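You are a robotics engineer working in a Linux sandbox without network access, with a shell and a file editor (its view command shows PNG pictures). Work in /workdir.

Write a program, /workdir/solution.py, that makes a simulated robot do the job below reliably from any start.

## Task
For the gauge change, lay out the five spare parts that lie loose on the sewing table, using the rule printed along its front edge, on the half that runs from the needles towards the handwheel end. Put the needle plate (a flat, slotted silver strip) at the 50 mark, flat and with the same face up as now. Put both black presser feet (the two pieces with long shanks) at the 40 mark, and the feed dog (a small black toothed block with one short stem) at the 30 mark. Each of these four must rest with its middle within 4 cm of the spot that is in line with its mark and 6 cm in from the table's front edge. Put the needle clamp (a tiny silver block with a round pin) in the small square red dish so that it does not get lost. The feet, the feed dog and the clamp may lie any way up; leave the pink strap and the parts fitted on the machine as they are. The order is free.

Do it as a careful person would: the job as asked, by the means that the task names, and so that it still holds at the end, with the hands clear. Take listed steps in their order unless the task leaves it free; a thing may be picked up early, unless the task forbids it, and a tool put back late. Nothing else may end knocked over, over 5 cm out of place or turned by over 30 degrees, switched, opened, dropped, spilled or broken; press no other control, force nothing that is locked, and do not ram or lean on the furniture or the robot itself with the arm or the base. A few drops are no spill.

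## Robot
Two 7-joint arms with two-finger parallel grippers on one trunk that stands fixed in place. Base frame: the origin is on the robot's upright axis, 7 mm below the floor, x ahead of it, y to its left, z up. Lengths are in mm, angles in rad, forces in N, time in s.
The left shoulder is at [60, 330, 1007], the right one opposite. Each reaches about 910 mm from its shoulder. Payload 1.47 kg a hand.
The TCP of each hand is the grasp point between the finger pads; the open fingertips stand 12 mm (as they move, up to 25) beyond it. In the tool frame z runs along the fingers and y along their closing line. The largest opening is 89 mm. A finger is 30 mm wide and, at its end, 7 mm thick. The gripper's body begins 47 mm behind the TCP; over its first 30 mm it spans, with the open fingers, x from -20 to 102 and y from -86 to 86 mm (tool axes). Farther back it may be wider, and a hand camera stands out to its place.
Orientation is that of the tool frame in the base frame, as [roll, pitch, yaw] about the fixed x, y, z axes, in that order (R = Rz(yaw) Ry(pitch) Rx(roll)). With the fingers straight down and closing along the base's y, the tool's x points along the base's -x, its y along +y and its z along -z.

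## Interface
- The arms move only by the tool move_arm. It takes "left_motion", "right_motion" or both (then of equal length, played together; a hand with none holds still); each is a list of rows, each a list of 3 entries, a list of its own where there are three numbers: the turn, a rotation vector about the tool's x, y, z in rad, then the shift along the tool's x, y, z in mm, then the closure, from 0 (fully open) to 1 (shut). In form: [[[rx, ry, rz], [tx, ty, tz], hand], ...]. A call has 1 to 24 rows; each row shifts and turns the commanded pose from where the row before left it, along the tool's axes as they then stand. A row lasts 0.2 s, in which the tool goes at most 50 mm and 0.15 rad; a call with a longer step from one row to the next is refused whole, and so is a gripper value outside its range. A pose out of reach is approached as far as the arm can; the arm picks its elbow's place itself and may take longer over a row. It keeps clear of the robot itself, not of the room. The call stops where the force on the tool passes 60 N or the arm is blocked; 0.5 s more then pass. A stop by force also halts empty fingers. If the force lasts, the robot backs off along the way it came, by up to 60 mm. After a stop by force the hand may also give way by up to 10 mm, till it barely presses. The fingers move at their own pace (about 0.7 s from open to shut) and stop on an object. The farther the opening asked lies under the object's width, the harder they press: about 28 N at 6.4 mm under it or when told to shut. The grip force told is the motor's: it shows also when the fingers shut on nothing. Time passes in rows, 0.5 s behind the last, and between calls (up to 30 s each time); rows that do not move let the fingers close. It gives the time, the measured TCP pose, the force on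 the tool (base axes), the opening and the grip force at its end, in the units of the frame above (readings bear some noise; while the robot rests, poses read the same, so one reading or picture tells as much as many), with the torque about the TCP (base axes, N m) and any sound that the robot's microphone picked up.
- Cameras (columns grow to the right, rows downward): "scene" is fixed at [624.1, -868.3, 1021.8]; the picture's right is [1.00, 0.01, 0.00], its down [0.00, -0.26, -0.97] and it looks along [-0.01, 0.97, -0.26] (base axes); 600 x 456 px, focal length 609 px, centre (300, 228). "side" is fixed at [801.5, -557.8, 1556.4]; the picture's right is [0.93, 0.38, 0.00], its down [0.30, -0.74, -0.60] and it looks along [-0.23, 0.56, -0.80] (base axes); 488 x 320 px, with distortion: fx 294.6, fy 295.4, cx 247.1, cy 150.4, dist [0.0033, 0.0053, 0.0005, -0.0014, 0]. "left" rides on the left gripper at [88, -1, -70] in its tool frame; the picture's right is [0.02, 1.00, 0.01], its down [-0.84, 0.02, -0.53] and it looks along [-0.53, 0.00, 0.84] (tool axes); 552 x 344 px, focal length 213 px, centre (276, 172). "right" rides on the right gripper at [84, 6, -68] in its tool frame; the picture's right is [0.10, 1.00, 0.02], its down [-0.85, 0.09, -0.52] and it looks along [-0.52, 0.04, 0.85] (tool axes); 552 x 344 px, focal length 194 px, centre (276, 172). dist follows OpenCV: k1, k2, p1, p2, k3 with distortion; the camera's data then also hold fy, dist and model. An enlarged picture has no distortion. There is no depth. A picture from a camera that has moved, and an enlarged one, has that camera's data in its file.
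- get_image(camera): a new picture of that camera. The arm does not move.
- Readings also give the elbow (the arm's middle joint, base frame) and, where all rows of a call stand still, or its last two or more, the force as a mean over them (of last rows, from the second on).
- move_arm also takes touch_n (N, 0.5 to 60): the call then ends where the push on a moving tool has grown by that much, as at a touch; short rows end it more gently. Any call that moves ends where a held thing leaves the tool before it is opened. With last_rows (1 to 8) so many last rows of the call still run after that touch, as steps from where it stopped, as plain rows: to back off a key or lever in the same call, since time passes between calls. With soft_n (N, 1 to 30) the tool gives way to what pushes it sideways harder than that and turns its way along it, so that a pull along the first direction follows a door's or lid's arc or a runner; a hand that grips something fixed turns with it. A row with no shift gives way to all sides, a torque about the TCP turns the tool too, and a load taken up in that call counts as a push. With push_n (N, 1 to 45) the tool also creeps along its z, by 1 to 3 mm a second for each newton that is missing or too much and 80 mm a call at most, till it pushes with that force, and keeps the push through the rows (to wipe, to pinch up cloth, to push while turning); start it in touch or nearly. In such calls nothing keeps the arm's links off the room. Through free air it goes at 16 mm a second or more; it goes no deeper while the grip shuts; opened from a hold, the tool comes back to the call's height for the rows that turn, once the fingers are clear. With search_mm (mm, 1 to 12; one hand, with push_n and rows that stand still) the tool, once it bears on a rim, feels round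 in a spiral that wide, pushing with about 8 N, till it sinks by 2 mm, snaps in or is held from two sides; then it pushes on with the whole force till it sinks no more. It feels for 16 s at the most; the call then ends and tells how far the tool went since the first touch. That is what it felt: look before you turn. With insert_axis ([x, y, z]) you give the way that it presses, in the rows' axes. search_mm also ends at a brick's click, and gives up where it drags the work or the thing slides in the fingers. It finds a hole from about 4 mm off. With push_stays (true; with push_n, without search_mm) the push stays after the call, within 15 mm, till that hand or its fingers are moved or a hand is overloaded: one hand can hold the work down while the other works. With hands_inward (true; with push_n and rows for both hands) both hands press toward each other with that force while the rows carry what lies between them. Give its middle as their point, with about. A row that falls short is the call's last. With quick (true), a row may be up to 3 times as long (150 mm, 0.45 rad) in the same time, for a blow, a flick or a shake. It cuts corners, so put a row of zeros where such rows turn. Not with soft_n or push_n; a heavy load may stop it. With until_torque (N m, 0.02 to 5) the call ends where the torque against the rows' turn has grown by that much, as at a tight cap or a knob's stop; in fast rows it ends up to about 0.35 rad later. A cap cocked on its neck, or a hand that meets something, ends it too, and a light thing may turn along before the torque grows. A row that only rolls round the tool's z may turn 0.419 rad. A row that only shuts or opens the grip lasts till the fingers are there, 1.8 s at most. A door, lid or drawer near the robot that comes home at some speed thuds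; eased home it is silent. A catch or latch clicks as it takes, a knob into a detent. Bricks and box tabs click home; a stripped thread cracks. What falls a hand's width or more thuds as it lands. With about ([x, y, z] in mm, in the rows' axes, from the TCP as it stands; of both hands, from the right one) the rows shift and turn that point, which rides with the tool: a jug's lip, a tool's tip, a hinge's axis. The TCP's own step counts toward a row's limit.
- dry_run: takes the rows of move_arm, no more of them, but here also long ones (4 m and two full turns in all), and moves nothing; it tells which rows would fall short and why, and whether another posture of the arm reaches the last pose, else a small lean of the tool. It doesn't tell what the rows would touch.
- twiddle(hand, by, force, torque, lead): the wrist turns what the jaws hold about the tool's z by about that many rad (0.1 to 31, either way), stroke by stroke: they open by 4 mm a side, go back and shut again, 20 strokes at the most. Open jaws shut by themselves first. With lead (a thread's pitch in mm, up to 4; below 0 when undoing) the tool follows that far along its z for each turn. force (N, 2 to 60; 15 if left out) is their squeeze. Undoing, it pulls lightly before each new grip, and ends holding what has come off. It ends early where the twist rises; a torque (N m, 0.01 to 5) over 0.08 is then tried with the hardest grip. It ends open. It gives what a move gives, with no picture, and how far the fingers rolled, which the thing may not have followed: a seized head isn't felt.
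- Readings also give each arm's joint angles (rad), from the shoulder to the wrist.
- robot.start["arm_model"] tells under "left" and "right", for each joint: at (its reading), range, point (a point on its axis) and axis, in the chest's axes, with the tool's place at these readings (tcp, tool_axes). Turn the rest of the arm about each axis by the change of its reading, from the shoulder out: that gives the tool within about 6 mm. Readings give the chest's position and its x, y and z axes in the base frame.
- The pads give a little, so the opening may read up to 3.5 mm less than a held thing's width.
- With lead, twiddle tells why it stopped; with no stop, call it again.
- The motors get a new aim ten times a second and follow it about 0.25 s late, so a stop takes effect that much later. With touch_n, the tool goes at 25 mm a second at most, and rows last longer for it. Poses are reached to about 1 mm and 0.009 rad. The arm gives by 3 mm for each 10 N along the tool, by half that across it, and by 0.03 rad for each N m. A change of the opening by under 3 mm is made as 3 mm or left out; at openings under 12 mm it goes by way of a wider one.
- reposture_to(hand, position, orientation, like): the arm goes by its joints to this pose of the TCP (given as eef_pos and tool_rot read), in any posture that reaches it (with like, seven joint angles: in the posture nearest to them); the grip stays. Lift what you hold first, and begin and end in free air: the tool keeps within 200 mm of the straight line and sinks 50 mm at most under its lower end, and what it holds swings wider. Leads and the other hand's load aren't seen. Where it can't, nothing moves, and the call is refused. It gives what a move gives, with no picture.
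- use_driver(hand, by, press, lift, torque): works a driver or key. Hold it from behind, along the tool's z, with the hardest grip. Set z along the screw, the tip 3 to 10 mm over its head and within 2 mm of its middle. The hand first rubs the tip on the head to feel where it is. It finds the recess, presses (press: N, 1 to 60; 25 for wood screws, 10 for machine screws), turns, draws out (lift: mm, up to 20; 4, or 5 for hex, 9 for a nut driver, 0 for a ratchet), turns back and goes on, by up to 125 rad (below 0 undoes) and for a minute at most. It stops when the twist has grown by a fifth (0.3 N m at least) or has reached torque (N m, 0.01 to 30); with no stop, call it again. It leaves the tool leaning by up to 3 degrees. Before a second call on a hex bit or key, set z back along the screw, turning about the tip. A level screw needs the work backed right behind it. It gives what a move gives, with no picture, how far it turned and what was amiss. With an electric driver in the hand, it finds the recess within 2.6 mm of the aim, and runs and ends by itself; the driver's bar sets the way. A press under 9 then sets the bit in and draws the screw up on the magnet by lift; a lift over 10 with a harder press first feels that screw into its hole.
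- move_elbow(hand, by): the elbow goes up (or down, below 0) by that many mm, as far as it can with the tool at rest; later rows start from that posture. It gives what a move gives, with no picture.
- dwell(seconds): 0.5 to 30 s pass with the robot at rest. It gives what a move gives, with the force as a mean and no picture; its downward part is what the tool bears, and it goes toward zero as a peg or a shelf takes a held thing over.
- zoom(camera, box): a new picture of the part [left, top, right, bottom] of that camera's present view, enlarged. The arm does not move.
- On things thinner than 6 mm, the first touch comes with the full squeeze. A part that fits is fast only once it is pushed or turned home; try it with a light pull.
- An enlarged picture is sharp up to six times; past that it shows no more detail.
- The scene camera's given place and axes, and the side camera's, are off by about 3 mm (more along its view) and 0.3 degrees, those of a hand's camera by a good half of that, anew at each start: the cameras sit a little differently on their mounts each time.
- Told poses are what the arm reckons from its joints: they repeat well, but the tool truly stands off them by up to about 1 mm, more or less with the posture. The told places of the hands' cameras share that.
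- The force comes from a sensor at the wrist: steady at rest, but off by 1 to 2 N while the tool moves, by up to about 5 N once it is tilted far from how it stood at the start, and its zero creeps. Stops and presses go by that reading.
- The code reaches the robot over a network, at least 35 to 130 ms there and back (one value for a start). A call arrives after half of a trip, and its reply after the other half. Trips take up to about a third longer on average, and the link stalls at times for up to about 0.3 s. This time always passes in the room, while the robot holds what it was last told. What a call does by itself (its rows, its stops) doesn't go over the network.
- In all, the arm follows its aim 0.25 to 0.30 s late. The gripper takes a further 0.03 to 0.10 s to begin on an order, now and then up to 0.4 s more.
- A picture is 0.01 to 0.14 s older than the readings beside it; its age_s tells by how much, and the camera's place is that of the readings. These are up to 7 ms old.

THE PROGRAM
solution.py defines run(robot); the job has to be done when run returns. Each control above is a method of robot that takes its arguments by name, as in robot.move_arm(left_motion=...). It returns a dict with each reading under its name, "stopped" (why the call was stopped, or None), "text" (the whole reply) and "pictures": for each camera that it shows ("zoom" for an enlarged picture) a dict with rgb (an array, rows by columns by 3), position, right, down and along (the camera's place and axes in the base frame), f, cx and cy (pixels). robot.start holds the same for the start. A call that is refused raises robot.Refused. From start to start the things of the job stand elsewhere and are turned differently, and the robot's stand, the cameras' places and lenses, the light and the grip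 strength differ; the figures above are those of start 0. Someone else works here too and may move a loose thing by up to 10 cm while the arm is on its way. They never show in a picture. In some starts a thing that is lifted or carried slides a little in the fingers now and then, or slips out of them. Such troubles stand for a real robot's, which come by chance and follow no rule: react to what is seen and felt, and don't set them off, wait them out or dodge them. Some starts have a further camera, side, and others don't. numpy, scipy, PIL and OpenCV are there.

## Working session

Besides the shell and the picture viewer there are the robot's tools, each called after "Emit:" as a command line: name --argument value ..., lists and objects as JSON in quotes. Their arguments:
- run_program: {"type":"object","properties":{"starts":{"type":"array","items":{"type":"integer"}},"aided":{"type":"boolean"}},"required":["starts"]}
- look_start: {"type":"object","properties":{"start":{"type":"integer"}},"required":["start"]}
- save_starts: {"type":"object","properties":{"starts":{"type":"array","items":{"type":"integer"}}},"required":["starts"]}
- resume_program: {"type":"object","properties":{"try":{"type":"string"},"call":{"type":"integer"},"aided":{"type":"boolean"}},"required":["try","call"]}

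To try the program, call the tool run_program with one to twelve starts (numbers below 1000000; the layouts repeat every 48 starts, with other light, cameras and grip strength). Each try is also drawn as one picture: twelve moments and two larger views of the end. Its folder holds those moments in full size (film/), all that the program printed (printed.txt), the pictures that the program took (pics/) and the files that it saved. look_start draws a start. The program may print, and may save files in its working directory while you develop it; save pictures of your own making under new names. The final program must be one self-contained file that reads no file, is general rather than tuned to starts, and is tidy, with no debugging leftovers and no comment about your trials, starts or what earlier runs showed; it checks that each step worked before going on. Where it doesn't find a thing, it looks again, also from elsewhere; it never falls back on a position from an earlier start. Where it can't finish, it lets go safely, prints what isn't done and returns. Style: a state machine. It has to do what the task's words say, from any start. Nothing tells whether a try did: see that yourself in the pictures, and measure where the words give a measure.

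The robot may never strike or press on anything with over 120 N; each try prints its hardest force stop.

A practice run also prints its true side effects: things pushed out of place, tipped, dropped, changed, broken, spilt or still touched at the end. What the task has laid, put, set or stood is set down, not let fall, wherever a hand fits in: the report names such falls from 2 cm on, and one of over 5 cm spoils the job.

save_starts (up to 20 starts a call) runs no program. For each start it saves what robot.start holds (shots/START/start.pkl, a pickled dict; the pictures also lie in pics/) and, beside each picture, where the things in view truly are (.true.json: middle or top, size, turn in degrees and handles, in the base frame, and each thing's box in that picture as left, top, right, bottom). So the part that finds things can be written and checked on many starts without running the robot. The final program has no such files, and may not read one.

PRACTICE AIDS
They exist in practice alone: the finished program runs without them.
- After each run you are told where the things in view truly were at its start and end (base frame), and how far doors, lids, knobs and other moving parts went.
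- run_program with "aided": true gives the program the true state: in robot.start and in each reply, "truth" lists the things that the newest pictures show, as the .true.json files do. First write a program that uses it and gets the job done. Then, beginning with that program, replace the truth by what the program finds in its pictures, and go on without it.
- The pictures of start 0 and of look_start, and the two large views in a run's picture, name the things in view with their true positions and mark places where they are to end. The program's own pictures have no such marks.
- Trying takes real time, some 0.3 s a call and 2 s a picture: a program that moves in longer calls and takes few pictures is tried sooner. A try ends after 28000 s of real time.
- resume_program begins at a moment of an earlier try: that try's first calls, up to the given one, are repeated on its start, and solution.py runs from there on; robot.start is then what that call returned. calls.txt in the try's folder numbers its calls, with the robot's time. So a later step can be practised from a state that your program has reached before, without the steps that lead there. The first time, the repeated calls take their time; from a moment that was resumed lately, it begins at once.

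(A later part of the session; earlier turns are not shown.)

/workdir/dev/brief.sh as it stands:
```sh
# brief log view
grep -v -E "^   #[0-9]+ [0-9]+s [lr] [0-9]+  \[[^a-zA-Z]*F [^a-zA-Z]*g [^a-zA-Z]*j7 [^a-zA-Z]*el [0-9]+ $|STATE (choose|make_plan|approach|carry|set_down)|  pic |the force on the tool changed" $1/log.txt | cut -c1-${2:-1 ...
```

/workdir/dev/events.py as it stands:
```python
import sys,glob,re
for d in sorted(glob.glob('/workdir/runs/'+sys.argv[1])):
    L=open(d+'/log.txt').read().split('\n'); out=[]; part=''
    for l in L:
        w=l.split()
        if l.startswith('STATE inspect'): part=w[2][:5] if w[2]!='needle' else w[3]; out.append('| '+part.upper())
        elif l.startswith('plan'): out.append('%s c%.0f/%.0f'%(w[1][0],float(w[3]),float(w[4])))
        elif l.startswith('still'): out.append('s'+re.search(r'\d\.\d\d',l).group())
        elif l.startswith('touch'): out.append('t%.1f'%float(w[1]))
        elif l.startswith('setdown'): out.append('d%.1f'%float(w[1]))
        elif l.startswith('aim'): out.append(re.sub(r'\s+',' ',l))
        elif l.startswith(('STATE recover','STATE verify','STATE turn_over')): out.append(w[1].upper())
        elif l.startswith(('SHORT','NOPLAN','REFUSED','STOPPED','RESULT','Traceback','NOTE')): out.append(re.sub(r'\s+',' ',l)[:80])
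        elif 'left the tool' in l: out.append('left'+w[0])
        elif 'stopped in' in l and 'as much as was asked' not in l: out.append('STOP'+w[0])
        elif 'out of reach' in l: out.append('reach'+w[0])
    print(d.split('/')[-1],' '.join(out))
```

Emit:
run_program --starts '[5,6,8]' --aided true

```text
start 5: the program ran to its end; ended at 462 s after 236 calls; force stops 0; side effects: the hand isn't clear of plate wide; picture: runs/012_start5/film.png
truly, at the start (base frame, mm): three eighths needle plate middle [689.0, 14.0, 714.0], turned -117.0 degrees; 50 cm mark of the table rule top [759.0, -279.0, 713.0], turned -83.0 degrees; three eighths outer presser foot middle [761.0, 56.0, 720.0], turned -82.0 degrees; 40 cm mark of the table rule top [748.0, -185.0, 713.0], turned -83.0 degrees; three eighths inner presser foot middle [742.0, 54.0, 728.0], turned -85.0 degrees; three eighths feed dog middle [725.0, 120.0, 717.0], turned -76.0 degrees; 30 cm mark of the table rule top [737.0, -91.0, 713.0], turned -83.0 degrees; three eighths needle clamp middle [750.0, 155.0, 716.0], turned -17.0 degrees; screw dish top [835.0, 388.0, 716.0], turned -22.0 degrees; thread take-up link middle [811.0, 180.0, 891.0], turned to 0.0 degrees (shut 0.0, open 52.0); right tension knob middle [791.0, 190.0, 826.0], turned to 0.0 degrees (shut -120.0, open 120.0); stitch key middle [805.0, 146.0, 840.0], slid to -0.0 (shut 0.0, open 3.0); left tension knob middle [787.0, 224.0, 819.0], turned to 0.0 degrees (shut -120.0, open 120.0); lamp key middle [807.0, 126.0, 840.0], slid to -0.0 (shut 0.0, open 3.0); three eighths presser foot sole middle [737.0, 54.0, 726.0], turned to 27.0 degrees (shut -4.0, open 27.0)
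truly, at the end (base frame, mm): three eighths needle plate middle [752.0, -234.0, 714.0], turned -148.0 degrees; 50 cm mark of the table rule top [759.0, -279.0, 713.0], turned -83.0 degrees; three eighths outer presser foot middle [761.0, 56.0, 720.0], turned -82.0 degrees; 40 cm mark of the table rule top [748.0, -185.0, 713.0], turned -83.0 degrees; three eighths inner presser foot middle [742.0, 54.0, 728.0], turned -85.0 degrees; three eighths feed dog middle [725.0, 120.0, 717.0], turned -76.0 degrees; 30 cm mark of the table rule top [737.0, -91.0, 713.0], turned -83.0 degrees; three eighths needle clamp middle [750.0, 155.0, 716.0], turned -17.0 degrees; screw dish top [835.0, 388.0, 716.0], turned -22.0 degrees; reverse lever middle [844.0, -161.0, 778.0], turned to -0.0 degrees (shut 0.0, open 24.0); stitch length dial middle [818.0, -75.0, 761.0], turned to 0.0 degrees (shut -192.0, open 135.0); speed knob middle [903.0, -320.0, 735.0], turned to 0.0 degrees (shut -70.0, open 70.0); handwheel middle [895.0, -198.0, 864.0], turned to 0.0 degrees (shut 0.0, open 360.0); power switch middle [915.0, -380.0, 750.0], turned to -13.0 degrees (shut -13.0, open 13.0); bobbin winder lever middle [883.0, -127.0, 928.0], turned to 0.0 degrees (shut 0.0, open 25.0); winder spindle middle [883.0, -102.0, 926.0], turned to 0.0 degrees (shut 0.0, open 360.0)
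truly, parts that move: thread take-up link turns from 0 (shut) to 52 (open) degrees: 0 at the start, 0 to 0 on the way, 0 at the end; right tension knob turns from -120 (shut) to 120 (open) degrees: 0 at the start, 0 to 0 on the way, 0 at the end; stitch key slides from 0 (shut) to 3 (open) mm: -0 at the start, -0 to -0 on the way, -0 at the end; left tension knob turns from -120 (shut) to 120 (open) degrees: 0 at the start, 0 to 0 on the way, 0 at the end; lamp key slides from 0 (shut) to 3 (open) mm: -0 at the start, -0 to -0 on the way, -0 at the end; three eighths presser foot sole turns from -4 (shut) to 27 (open) degrees: 27 at the start, 27 to 27 on the way, 27 at the end; presser bar slides from 0 (shut) to 15 (open) mm: 2.7 at the start, 2.7 to 2.7 on the way, 2.7 at the end; reverse lever turns from 0 (shut) to 24 (open) degrees: -0 at the start, -0 to -0 on the way, -0 at the end

start 6: the program crashed; ended at 487 s after 240 calls; force stops 0; side effects: none; picture: runs/012_start6/film.png
truly, at the start (base frame, mm): three eighths needle plate middle [705.0, -44.0, 704.0], turned 22.0 degrees; 50 cm mark of the table rule top [669.0, -304.0, 702.0], turned -92.0 degrees; three eighths outer presser foot middle [719.0, 20.0, 710.0], turned -90.0 degrees; 40 cm mark of the table rule top [671.0, -211.0, 702.0], turned -92.0 degrees; three eighths inner presser foot middle [700.0, 21.0, 717.0], turned -93.0 degrees; three eighths feed dog middle [693.0, 88.0, 706.0], turned -85.0 degrees; 30 cm mark of the table rule top [674.0, -119.0, 702.0], turned -92.0 degrees; three eighths needle clamp middle [723.0, 117.0, 706.0], turned -26.0 degrees; screw dish top [817.0, 372.0, 706.0], turned 76.0 degrees; bobbin winder lever middle [810.0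, -175.0, 913.0], turned to 0.0 degrees (shut 0.0, open 25.0); thread take-up link middle [785.0, 133.0, 877.0], turned to 0.0 degrees (shut 0.0, open 52.0); left tension knob middle [768.0, 179.0, 806.0], turned to 0.0 degrees (shut -120.0, open 120.0); right tension knob middle [767.0, 146.0, 814.0], turned to 0.0 degrees (shut -120.0, open 120.0); winder spindle middle [814.0, -151.0, 911.0], turned to 0.0 degrees (shut 0.0, open 360.0); handwheel middle [811.0, -245.0, 851.0], turned to 0.0 degrees (shut 0.0, open 360.0); reverse lever middle [768.0, -202.0, 766.0], turned to -0.0 degrees (shut 0.0, open 24.0)
truly, at the end (base frame, mm): three eighths needle plate middle [735.0, -280.0, 704.0], turned 22.0 degrees; 50 cm mark of the table rule top [669.0, -304.0, 702.0], turned -92.0 degrees; three eighths outer presser foot middle [675.0, -225.0, 710.0], turned -81.0 degrees; 40 cm mark of the table rule top [671.0, -211.0, 702.0], turned -92.0 degrees; three eighths inner presser foot middle [673.0, -191.0, 710.0], turned 178.0 degrees; three eighths feed dog middle [670.0, -108.0, 706.0], turned -118.0 degrees; 30 cm mark of the table rule top [674.0, -119.0, 702.0], turned -92.0 degrees; three eighths needle clamp middle [817.0, 371.0, 709.0], turned 3.0 degrees; screw dish top [816.0, 372.0, 706.0], turned 76.0 degrees; three eighths presser foot sole middle [652.0, -227.0, 715.0], turned to 26.4 degrees (shut -4.0, open 27.0); power switch middle [805.0, -424.0, 739.0], turned to -13.0 degrees (shut -13.0, open 13.0); speed knob middle [802.0, -364.0, 725.0], turned to 0.0 degrees (shut -70.0, open 70.0)
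truly, parts that move: bobbin winder lever turns from 0 (shut) to 25 (open) degrees: 0 at the start, 0 to 0 on the way, 0 at the end; thread take-up link turns from 0 (shut) to 52 (open) degrees: 0 at the start, 0 to 0 on the way, 0 at the end; left tension knob turns from -120 (shut) to 120 (open) degrees: 0 at the start, 0 to 0 on the way, 0 at the end; right tension knob turns from -120 (shut) to 120 (open) degrees: 0 at the start, 0 to 0 on the way, 0 at the end; winder spindle turns from 0 (shut) to 360 (open) degrees: 0 at the start, 0 to 0 on the way, 0 at the end; handwheel turns from 0 (shut) to 360 (open) degrees: 0 at the start, 0 to 0 on the way, 0 at the end; reverse lever turns from 0 (shut) to 24 (open) degrees: -0 at the start, -0 to -0 on the way, -0 at the end; stitch length dial turns from -192 (shut) to 135 (open) degrees: 0 at the start, 0 to 0 on the way, 0 at the end
Traceback (most recent call last):
  File "solution.py", line 1262, in run
    _run(spy)
    ~~~~^^^^^
  File "solution.py", line 1192, in run
    while not job.in_place(PLATE): state = state()
                                           ~~~~~^^
TypeError: 'NoneType' object is not callable

start 8: the program ran to its end; ended at 413 s after 223 calls; force stops 0; side effects: none; picture: runs/012_start8/film.png
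truly, at the start (base frame, mm): three eighths needle plate middle [628.0, -107.0, 722.0], turned 167.0 degrees; 50 cm mark of the table rule top [624.0, -368.0, 720.0], turned -94.0 degrees; three eighths outer presser foot middle [689.0, -35.0, 728.0], turned -92.0 degrees; 40 cm mark of the table rule top [630.0, -272.0, 720.0], turned -94.0 degrees; three eighths inner presser foot middle [669.0, -33.0, 735.0], turned -96.0 degrees; three eighths feed dog middle [665.0, 36.0, 724.0], turned -87.0 degrees; 30 cm mark of the table rule top [637.0, -176.0, 720.0], turned -94.0 degrees; three eighths needle clamp middle [696.0, 65.0, 724.0], turned -28.0 degrees; screw dish top [699.0, 376.0, 724.0], turned 32.0 degrees; bobbin winder lever middle [775.0, -240.0, 938.0], turned to 0.0 degrees (shut 0.0, open 25.0); winder spindle middle [780.0, -215.0, 936.0], turned to 0.0 degrees (shut 0.0, open 360.0); thread take-up link middle [761.0, 79.0, 900.0], turned to 0.0 degrees (shut 0.0, open 52.0); reverse lever middle [730.0, -266.0, 786.0], turned to -0.0 degrees (shut 0.0, open 24.0); handwheel middle [774.0, -312.0, 874.0], turned to 0.0 degrees (shut 0.0, open 360.0); left tension knob middle [745.0, 128.0, 828.0], turned to 0.0 degrees (shut -120.0, open 120.0); right tension knob middle [743.0, 93.0, 835.0], turned to 0.0 degrees (shut -120.0, open 120.0)
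truly, at the end (base frame, mm): three eighths needle plate middle [620.0, -379.0, 722.0], turned 174.0 degrees; 50 cm mark of the table rule top [624.0, -368.0, 720.0], turned -94.0 degrees; three eighths outer presser foot middle [689.0, -35.0, 728.0], turned -92.0 degrees; 40 cm mark of the table rule top [630.0, -272.0, 720.0], turned -94.0 degrees; three eighths inner presser foot middle [669.0, -33.0, 735.0], turned -96.0 degrees; three eighths feed dog middle [665.0, 36.0, 724.0], turned -87.0 degrees; 30 cm mark of the table rule top [637.0, -176.0, 720.0], turned -94.0 degrees; three eighths needle clamp middle [696.0, 65.0, 724.0], turned -28.0 degrees; screw dish top [699.0, 376.0, 724.0], turned 32.0 degrees; speed knob middle [759.0, -435.0, 743.0], turned to 0.0 degrees (shut -70.0, open 70.0); reverse lever middle [730.0, -266.0, 786.0], turned to -0.0 degrees (shut 0.0, open 24.0); handwheel middle [774.0, -312.0, 874.0], turned to 0.0 degrees (shut 0.0, open 360.0); stitch length dial middle [720.0, -175.0, 769.0], turned to 0.0 degrees (shut -192.0, open 135.0); bobbin winder lever middle [775.0, -240.0, 938.0], turned to 0.0 degrees (shut 0.0, open 25.0); winder spindle middle [780.0, -215.0, 936.0], turned to 0.0 degrees (shut 0.0, open 360.0); three eighths presser foot sole middle [664.0, -32.0, 733.0], turned to 27.0 degrees (shut -4.0, open 27.0)
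truly, parts that move: bobbin winder lever turns from 0 (shut) to 25 (open) degrees: 0 at the start, 0 to 0 on the way, 0 at the end; winder spindle turns from 0 (shut) to 360 (open) degrees: 0 at the start, 0 to 0 on the way, 0 at the end; thread take-up link turns from 0 (shut) to 52 (open) degrees: 0 at the start, 0 to 0 on the way, 0 at the end; reverse lever turns from 0 (shut) to 24 (open) degrees: -0 at the start, -0 to -0 on the way, -0 at the end; handwheel turns from 0 (shut) to 360 (open) degrees: 0 at the start, 0 to 0 on the way, 0 at the end; left tension knob turns from -120 (shut) to 120 (open) degrees: 0 at the start, 0 to 0 on the way, 0 at the end; right tension knob turns from -120 (shut) to 120 (open) degrees: 0 at the start, 0 to 0 on the way, 0 at the end; stitch length dial turns from -192 (shut) to 135 (open) degrees: 0 at the start, 0 to 0 on the way, 0 at the end
```

```bash
cd /workdir; python3 dev/events.py '012*' | sed 's/NOTE.*//' ; for s in 5 8; do grep NOTE runs/012_start$s/log.txt | cut -c6- > /tmp/n$s; done; paste /tmp/n5 /tmp/n8; sh dev/brief.sh runs/012_start6 150 | grep -v "^scores clamp\|^metal\|^black" | sed -n 10,34p
```

```text
012_start5 r c1/1 s0.78 t2.9 d3.1 
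012_start6 r c4/4 s0.00 r c1/1 s0.79 t-0.4 left#55 r c2/2 s0.79 t-0.2 left#67 d-0.2 NOPLAN 0 NOPLAN 0 r c1/1 s0.98 t0.2 d1.1 r c0/0 s0.76 t-0.3 d4.0 l c1/1 s1.09 t0.2 d1.6 l c5/5 s0.52 t0.9 left#185 l c24/24 s0.45 t3.3 l c24/24 s0.44 t2.4 aim [-1.7 2.1] d1.9 Traceback (most recent call last):
012_start8 r c0/0 s0.67 t-0.2 d-0.4 left#44 
t0 p0.0 u2.2 h2.3 g19.6 dz0.5 F18 ok 0	t0 p0.0 u2.2 h-0.7 g19.4 dz0.4 F18 CARRY 0
t4 p0.0 u2.2 h2.7 g19.6 dz0.5 F18 ok 0	t4 p0.0 u2.2 h-0.4 g17.3 dz2.8 F0 LIFT 0
t8 p0.0 u2.2 h2.9 g19.6 dz0.4 F18 ok 0	t8 p0.0 u2.2 h0.0 g19.4 dz0.4 F18 ok 0
t16 p0.0 u2.2 h3.3 g19.6 dz0.4 F18 ok 0	t16 p0.0 u2.2 h0.2 g19.4 dz0.5 F18 ok 0
t0 p1.5 u2.2 h2.4 g19.6 dz0.4 F18 ok 0	t0 p1.5 u2.2 h-0.7 g19.4 dz0.6 F19 CARRY 0
t4 p1.5 u2.2 h2.6 g19.6 dz0.5 F17 ok 0	t4 p1.5 u2.2 h-0.3 g17.6 dz3.0 F0 LIFT 0
t8 p1.5 u2.2 h2.9 g19.6 dz0.2 F18 ok 0	t8 p1.5 u2.2 h-0.3 g19.4 dz0.4 F16 CARRY 0
t16 p1.5 u2.2 h3.1 g19.6 dz0.4 F16 ok 0	t16 p1.5 u2.2 h0.4 g19.4 dz0.4 F18 ok 0
t0 p0.0 u1.2 h2.2 g19.6 dz0.4 F2 LIFT 0	t0 p0.0 u1.2 h-0.7 g19.4 dz0.4 F2 LIFT 0
t4 p0.0 u1.2 h2.5 g19.6 dz0.7 F2 LIFT 0	t4 p0.0 u1.2 h-0.4 g19.4 dz0.7 F3 LIFT 0
t8 p0.0 u1.2 h2.7 g19.6 dz0.5 F3 LIFT 0	t8 p0.0 u1.2 h-0.2 g19.4 dz0.3 F3 LIFT 0
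t16 p0.0 u1.2 h3.2 g19.6 dz0.5 F3 LIFT 0	t16 p0.0 u1.2 h0.5 g19.4 dz0.2 F3 LIFT 0
t0 p1.5 u1.2 h2.4 g19.6 dz0.3 F3 LIFT 0	t0 p1.5 u1.2 h-0.7 g19.4 dz0.4 F12 ok 0
t4 p1.5 u1.2 h2.5 g19.6 dz0.7 F1 LIFT 0	t4 p1.5 u1.2 h-0.4 g19.4 dz0.5 F8 ok 0
t8 p1.5 u1.2 h2.8 g19.6 dz0.3 F2 LIFT 0	t8 p1.5 u1.2 h-0.4 g19.4 dz0.4 F13 ok 0
t16 p1.5 u1.2 h3.1 g19.6 dz0.4 F3 LIFT 0	t16 p1.5 u1.2 h0.2 g19.4 dz0.4 F2 LIFT 0
t0 p0.0 u4.0 h2.2 g19.6 dz0.5 F18 ok 0	t0 p0.0 u4.0 h-0.7 g19.4 dz0.4 F18 ok 0
t4 p0.0 u4.0 h2.5 g16.0 dz2.8 F0 LIFT 0	t4 p0.0 u4.0 h-0.4 g16.6 dz2.8 F0 LIFT 0
t8 p0.0 u4.0 h2.9 g19.6 dz0.4 F19 ok 0	t8 p0.0 u4.0 h-0.3 g19.4 dz0.5 F18 ok 0
t16 p0.0 u4.0 h3.4 g19.6 dz0.3 F19 ok 0	t16 p0.0 u4.0 h0.3 g19.4 dz0.5 F19 ok 0
t0 p1.5 u4.0 h2.6 g19.6 dz0.3 F19 ok 0	t0 p1.5 u4.0 h-0.7 g19.4 dz0.5 F19 CARRY 0
t4 p1.5 u4.0 h2.7 g19.6 dz0.5 F18 ok 0	t4 p1.5 u4.0 h-0.4 g19.4 dz0.5 F18 ok 0
t8 p1.5 u4.0 h2.9 g19.6 dz0.4 F18 ok 0	t8 p1.5 u4.0 h-0.2 g19.4 dz0.3 F18 ok 0
t16 p1.5 u4.0 h3.3 g19.6 dz0.3 F18 ok 0	t16 p1.5 u4.0 h0.3 g19.4 dz0.3 F18 CARRY 0
scores plate 0.88 [202.9  28.1] 0.78 [203.   28.4]
found {'needle p': [203.0, 28.0]}
plan right cost 4.26 4.26 turn 90.00 yaw 291.59 291.59 lean [ 1.5 -3.7] [ 1.5 -3.7] w 19.48 23.48 to [463.9   0. ] lift 8.00
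     TRUE ghths needle plate [202.  28.   1.] -> [295.  -7.   1.] yaw 24.00 tilt 0
still needle plate 0.00 [-44.7 -45.1] -2.86
scores plate 0.26 [158.8  20.5] 0.22 [178.3  52.8]
found {}
scores plate 0.77 [295.6  -6.5] 0.48 [295.8  -6.5]
found {'feed dog': [76.0, 13.0], 'outer pr': [137.0, 29.0], 'needle p': [296.0, -7.0]}
scores plate 0.89 [295.7  -6.8] 0.61 [295.5  -7. ]
found {'needle p': [296.0, -7.0]}
plan right cost 0.78 0.78 turn 90.00 yaw 294.19 294.19 lean [ 1.6 -3.6] [ 1.6 -3.6] w 19.48 31.48 to [463.9   0. ] lift 8.00
still needle plate 0.79 [-0.7  0. ] 0.10
touch -0.38 None
     TRUE ghths needle plate [295.  -7.   1.] -> [292.  -3.   1.] yaw 25.00 tilt 0
   #55 111s r 6  [667.5, -135.1, 735.7] F [-0.1, 0.4, -0.2] g 16.40 0.10 j7 [ 0.1  0.9  0.3 -1.4] el 1150 stopped in row 6 (right hand): the held thin
scores plate 0.88 [292.9  -1.5] 0.68 [293.1  -1.8]
found {'needle p': [293.0, -2.0]}
plan right cost 1.60 1.60 turn 90.00 yaw 295.62 295.62 lean [ 1.7 -3.6] [ 1.7 -3.6] w 19.48 31.48 to [463.9   0. ] lift 8.00
still needle plate 0.79 [-0.1 -0.2] 0.05
touch -0.18 -0.38
     TRUE ghths needle plate [292.  -2.   1.] -> [293.  -3.   8.] yaw 26.00 tilt 0
     TRUE ghths needle plate [293.  -3.   8.] -> [463.  -1.   6.] yaw 26.00 tilt 4
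     TRUE ghths needle plate [463.  -1.   6.] -> [437.  65.   1.] yaw 22.00 tilt 0
   #67 141s r 14 {'touch_n': 2.5} [669.5, -304.4, 728.9] F [0.0, 0.1, 1.5] g 17.60 0.20 j7 [-0.2  0.8  0.3 -1.7] el 1172 stopped in row 8 (right hand)
```

```bash
cd /workdir && ls && wc -l src/* dev/wrap.py && cat src/10_base.py src/20_motion.py
```

```text
dev
pics
runs
shots
solution.py
src
start0
  103 src/10_base.py
  200 src/20_motion.py
  309 src/30_vision.py
  157 src/40_plan.py
  418 src/50_job.py
   64 dev/wrap.py
 1251 total
import itertools

import cv2
import numpy as np
from scipy import ndimage, spatial
from scipy.spatial.transform import Rotation

UP = np.array([0.0, 0.0, 1.0])
HANDS = ("left", "right")
EDGE_V = -58.0


class Table:
    """Table frame in mm: u along the rule from its zero, v inward from the line of the spots, h up."""

    def __init__(self, origin, yaw, scale):
        self.origin, self.yaw, self.scale = np.array(origin, float), yaw, scale
        c, s = np.cos(yaw), np.sin(yaw)
        self.axes = np.array([[s, -c, 0.0], [c, s, 0.0], UP])

    def to_base(self, uvh):
        return self.origin + np.asarray(uvh, float) @ self.axes

    def from_base(self, xyz):
        return (np.asarray(xyz, float) - self.origin) @ self.axes.T


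def project(picture, points):
    """Pixel columns and rows of base-frame points; points behind the camera land far outside."""
    rays = np.asarray(points, float) - picture["position"]
    depth = np.maximum(rays @ picture["along"], 1e-3)
    return np.stack([picture["cx"] + picture["f"] * (rays @ picture["right"]) / depth,
                     picture["cy"] + picture["f"] * (rays @ picture["down"]) / depth], -1)


def sample(picture, image, points):
    """The image's values at a grid of base-frame points, and which of them are in view."""
    pixels = np.clip(project(picture, points) - 0.5, -1e4, 1e4).astype(np.float32)
    rows, columns = image.shape[:2]
    inside = ((pixels >= 0) & (pixels <= [columns - 1, rows - 1])).all(-1)
    return cv2.remap(image, pixels, None, cv2.INTER_LINEAR, borderMode=cv2.BORDER_REPLICATE), inside


def white_of(rgb):
    """The colour of the bright grey surfaces among the pixels."""
    level = rgb.min(-1)
    low, high = np.percentile(level, [70, 95], method="nearest")
    return np.maximum(np.median(rgb[(level >= low) & (level <= high)], axis=0), 1.0).astype(np.float32)


def warm_masks(colour):
    """Masks of the pink and of the red pixels of a balanced picture."""
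    r, g, b = np.moveaxis(cv2.GaussianBlur(colour, (0, 0), 0.8), -1, 0)
    warm = (r - g > 0.38 * r) & (r > 0.2)
    bluish = b - g > 0.17 * (r - g)
    return warm & bluish, warm & ~bluish


def level_grid(xs, ys, z):
    x, y = np.meshgrid(xs, ys)
    return np.stack([x, y, np.full_like(x, z)], -1)


def rough_table(pictures):
    """A first table frame from the pink strap, which runs under the needles, and the front edge."""
    colours = [p["rgb"] / white_of(p["rgb"]) for p in pictures]
    pinks = [warm_masks(c)[0].astype(np.float32) for c in colours]

    def shared_pink(z):
        grid = level_grid(np.arange(150.0, 1200, 6), np.arange(-900.0, 900, 6), z)
        views = [sample(p, m, grid) for p, m in zip(pictures, pinks)]
        votes = np.sort([mask * inside for mask, inside in views], axis=0)
        return grid, votes[:-1].sum(0)

    z = max(np.arange(600.0, 920, 4), key=lambda height: shared_pink(height)[1].sum())
    grid, votes = shared_pink(z)
    strap = grid[votes > 0.5]
    if len(strap) < 40:
        return None

    grid = level_grid(np.arange(100.0, 1200, 3), np.arange(-900.0, 900, 3), z)
    near = np.linalg.norm(grid - np.median(strap, axis=0), axis=-1) < 600
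    points, slopes = [], []
    for picture, colour in zip(pictures, colours):
        grey, inside = sample(picture, colour.min(-1), grid)
        dy, dx = np.gradient(cv2.GaussianBlur(grey, (0, 0), 1.0))
        steep = inside & near & (np.hypot(dx, dy) > 0.03)
        points.append(grid[steep][:, :2])
        slopes.append(np.stack([dx[steep], dy[steep]], -1))
    points, slopes = np.concatenate(points), np.concatenate(slopes)
    best = (0.0, 0.0, 0.0)
    for yaw in np.radians(np.arange(-70, 70, 0.4)):
        inward = np.array([np.cos(yaw), np.sin(yaw)])
        rise, bins = np.histogram(points @ inward, np.arange(200, 1100, 2.0), weights=slopes @ inward)
        rise = ndimage.gaussian_filter1d(rise, 1.5)
        best = max(best, (rise.max(), yaw, bins[rise.argmax()] + 1.0))
    strength, yaw, distance = best
    table = Table([0, 0, z], yaw, 1.0)
    strap = table.from_base(strap)
    strap = strap[(strap[:, 1] > distance + 10) & (strap[:, 1] < distance + 200)]
    if strength < 5 or len(strap) < 25:
        return None
    return Table(table.to_base([np.median(strap[:, 0]) + 22, distance - EDGE_V, -5]), yaw, (z - 5) / 760)
import contextlib
from collections import namedtuple

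Pose = namedtuple("Pose", "tcp lean yaw")
FINGERS_DOWN = np.diag([-1.0, 1.0, -1.0])
MAX_GAP, GRIP_STEP = 88.8, 3.2
TCP_TO_WRIST, WRIST_OFFSET, ARM_LENGTH = 247.0, 76.0, 649.0
MAX_SPIN = np.radians(170)
MACHINE = np.array([
    [[-42, 78, 95], [35, 200, 240]],      # head with tension knobs
    [[35, 94, 112], [100, 200, 240]],     # key box
    [[-55, 120, 0], [50, 235, 240]],      # needles, fitted feet and lifter
    [[50, 112, 115], [270, 200, 270]],    # arm
    [[262, 76, 15], [455, 220, 240]],     # pillar, dial, reverse lever and handwheel
    [[505, 120, 0], [680, 300, 110]],     # motor control
], float)


def attitude(lean, yaw):
    """Tool axes for fingers that lean by a level vector (rad) out of the vertical, turned by yaw."""
    turn = Rotation.from_rotvec([lean[1], -lean[0], 0.0]) * Rotation.from_rotvec(yaw * UP)
    return turn.as_matrix() @ FINGERS_DOWN


def wrap(angle):
    return (angle + np.pi) % (2 * np.pi) - np.pi


def heading(angle):
    return np.array([np.cos(angle), np.sin(angle)])


def tip_depth(gap):
    """How far the fingertips stand beyond the TCP; they swing on 55 mm links."""
    return np.sqrt(55.0 ** 2 - (gap / 2 - 8.9) ** 2) - 29.7


def hand_boxes(gap):
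    """The hand as boxes (low and high corner) in the tool frame; the camera sees the first five."""
    half, tip = gap / 2, tip_depth(gap)
    return np.array([
        [[-16, half, -45], [16, half + 15, tip]],
        [[-16, -half - 15, -45], [16, -half, tip]],
        [[-18, 0, -85], [18, half + 43, tip - 48]],
        [[-18, -half - 43, -85], [18, 0, tip - 48]],
        [[-36, -48, -140], [36, 48, -50]],
        [[-58, -18, -115], [-30, 18, -72]],
        [[62, -24, -102], [110, 24, -52]],
        [[-52, -52, -300], [52, 52, -130]],
    ], float)


def box_points(boxes, count):
    steps = np.linspace(0, 1, count)
    lattice = np.stack(np.meshgrid(steps, steps, steps), -1).reshape(-1, 3)
    return boxes[:, :1] + lattice * (boxes[:, 1:] - boxes[:, :1])


def clearance(table, pose, gap):
    """Distance between the hand and the sewing machine."""
    points = box_points(hand_boxes(gap), 4).reshape(-1, 3) @ attitude(pose.lean, pose.yaw).T
    points = table.from_base(pose.tcp + points)[:, None]
    boxes = MACHINE * table.scale
    outside = np.maximum(np.maximum(boxes[:, 0] - points, points - boxes[:, 1]), 0)
    return np.linalg.norm(outside, axis=-1).min()


def between(start, end, step):
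    """Poses from after the start up to the end, each one row from the last."""
    turn = abs(end.yaw - start.yaw) + np.linalg.norm(end.lean - start.lean)
    count = int(max(np.linalg.norm(end.tcp - start.tcp) / step, turn / 0.14)) + 1
    return [Pose(*(a + (b - a) * i / count for a, b in zip(start, end))) for i in range(1, count + 1)]


def shifted(pose, shift):
    return pose._replace(tcp=pose.tcp + shift)


class Hand:
    """One arm with its gripper and camera."""

    def __init__(self, robot, name):
        self.robot, self.name, self.reply = robot, name, robot.start
        self.opening = MAX_GAP
        model = robot.start["arm_model"][name]
        self.shoulder = np.add(robot.start["chest position"], model["point"][0])
        picture = robot.start["pictures"][name]
        self.lens = {key: picture[key] for key in ("f", "cx", "cy")}
        self.size = np.array(picture["rgb"].shape[1::-1])
        self.mount = {key: picture[key] @ self.axes for key in ("right", "down", "along")}
        self.eye = (picture["position"] - self.tcp) @ self.axes
        self.eye_error = np.zeros(3)

    def read(self, key):
        return np.array(self.reply[f"{self.name}_{key}"], float)

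    @property
    def tcp(self):
        return self.read("eef_pos")

    @property
    def axes(self):
        return Rotation.from_euler("xyz", self.read("tool_rot")).as_matrix()

    @property
    def gap(self):
        return float(self.read("finger_gap"))

    @property
    def holds(self):
        return self.gap > 1.5 and self.read("finger_force") > 4

    @property
    def pose(self):
        """The measured pose; its yaw counts whole turns the way the last joint stands."""
        along = self.axes[:, 2]
        lean = along[:2] / np.sinc(np.arccos(np.clip(-along[2], -1, 1)) / np.pi)
        level = attitude(lean, 0.0).T @ self.axes
        yaw = -np.arctan2(level[1, 0], level[0, 0])
        spin = self.read("joint angles")[6] * (1 if self.name == "left" else -1)
        expected = self.bearing(self.tcp - TCP_TO_WRIST * along) + np.pi + spin
        return Pose(self.tcp, lean, expected + wrap(yaw - expected))

    def bearing(self, point):
        return np.arctan2(point[1] - self.shoulder[1], point[0] - self.shoulder[0])

    def reachable(self, tcp, lean, yaw, slack=False):
        """The pose with its yaw inside the last joint's range, or None if the arm can't take it."""
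        along = attitude(lean, yaw)[:, 2]
        wrist = tcp - TCP_TO_WRIST * along
        arm = wrist - self.shoulder
        stretch = np.hypot(arm @ along, np.linalg.norm(np.cross(arm, along)) - WRIST_OFFSET)
        middle = self.bearing(wrist) + np.pi
        spin = wrap(yaw - middle)
        if 200 < stretch < ARM_LENGTH - (6 if slack else 14) and abs(spin) < MAX_SPIN + 0.05 * slack:
            return Pose(tcp, np.asarray(lean, float), middle + spin)
        return None

    def send(self, rows, **options):
        closure = float(np.clip(1 - self.opening / MAX_GAP, 0, 1))
        rows = [[turn.tolist(), shift.tolist(), closure] for turn, shift in rows]
        for first in range(0, len(rows), 24):
            self.reply = self.robot.move_arm(**{f"{self.name}_motion": rows[first:first + 24]}, **options)
            if self.reply["stopped"]:
                return False
        return True

    def move(self, waypoints, step=40.0, **options):
        """Goes through the poses in straight lines; False if the arm was stopped on the way."""
        poses = [self.pose]
        for waypoint in waypoints:
            poses += between(poses[-1], waypoint, step)
        poses += poses[-1:] * 2
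        axes = [attitude(pose.lean, pose.yaw) for pose in poses]
        return self.send([(Rotation.from_matrix(a.T @ b).as_rotvec(), a.T @ (q.tcp - p.tcp))
                          for p, q, a, b in zip(poses, poses[1:], axes, axes[1:])], **options)

    def unwind(self):
        """Brings the arm into its untwisted, elbow-up posture, which has room to both sides."""
        joints = self.read("joint angles")
        if abs(joints[2]) > 0.5:
            with contextlib.suppress(self.robot.Refused):
                self.reply = self.robot.reposture_to(
                    hand=self.name, position=self.tcp.tolist(), orientation=self.read("tool_rot").tolist(),
                    like=[-0.4, -0.2, 0.0, joints[3], 0.0, 1.0, 0.0])

    def set_opening(self, opening):
        self.opening = float(np.clip(opening, 0, MAX_GAP))
        return self.send([(np.zeros(3), np.zeros(3))] * 2)

    def squeeze(self, width, firm):
        """Closes in small steps till the fingers hold something; a full squeeze would flip a thin part."""
        opening = width - 2.2
        while not self.holds and self.opening > 0:
            self.set_opening(opening)
            opening = self.opening - GRIP_STEP
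            if firm and self.holds:
                self.set_opening(opening)
                opening -= GRIP_STEP
        return self.holds

    def camera(self):
        """The hand camera's data as the hand now stands."""
        return dict(self.lens, position=self.tcp + self.axes @ self.eye,
                    **{key: self.axes @ axis for key, axis in self.mount.items()})

    def photograph(self, points):
        """An enlarged picture of the part of the view that holds the base-frame points."""
        pixels = project(self.camera(), points)
        low, high = np.clip(pixels.min(0), 0, self.size), np.clip(pixels.max(0), 0, self.size)
        half = self.size * max(((high - low) / self.size).max(), 1 / 6) / 2
        centre = np.clip((low + high) / 2, half, self.size - half)
        box = np.rint(np.concatenate([centre - half, centre + half])).astype(int).tolist()
        picture = dict(self.robot.zoom(camera=self.name, box=box)["pictures"]["zoom"])
        picture["position"] = picture["position"] + self.axes @ self.eye_error
        picture["hidden"] = np.zeros(picture["rgb"].shape[:2], np.uint8)
        for part in box_points(hand_boxes(self.gap)[:5], 2):
            corners = np.clip(project(picture, self.tcp + part @ self.axes.T), -2e4, 2e4)
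            cv2.fillConvexPoly(picture["hidden"], cv2.convexHull(corners.astype(np.int32)), 1)
        return picture
```

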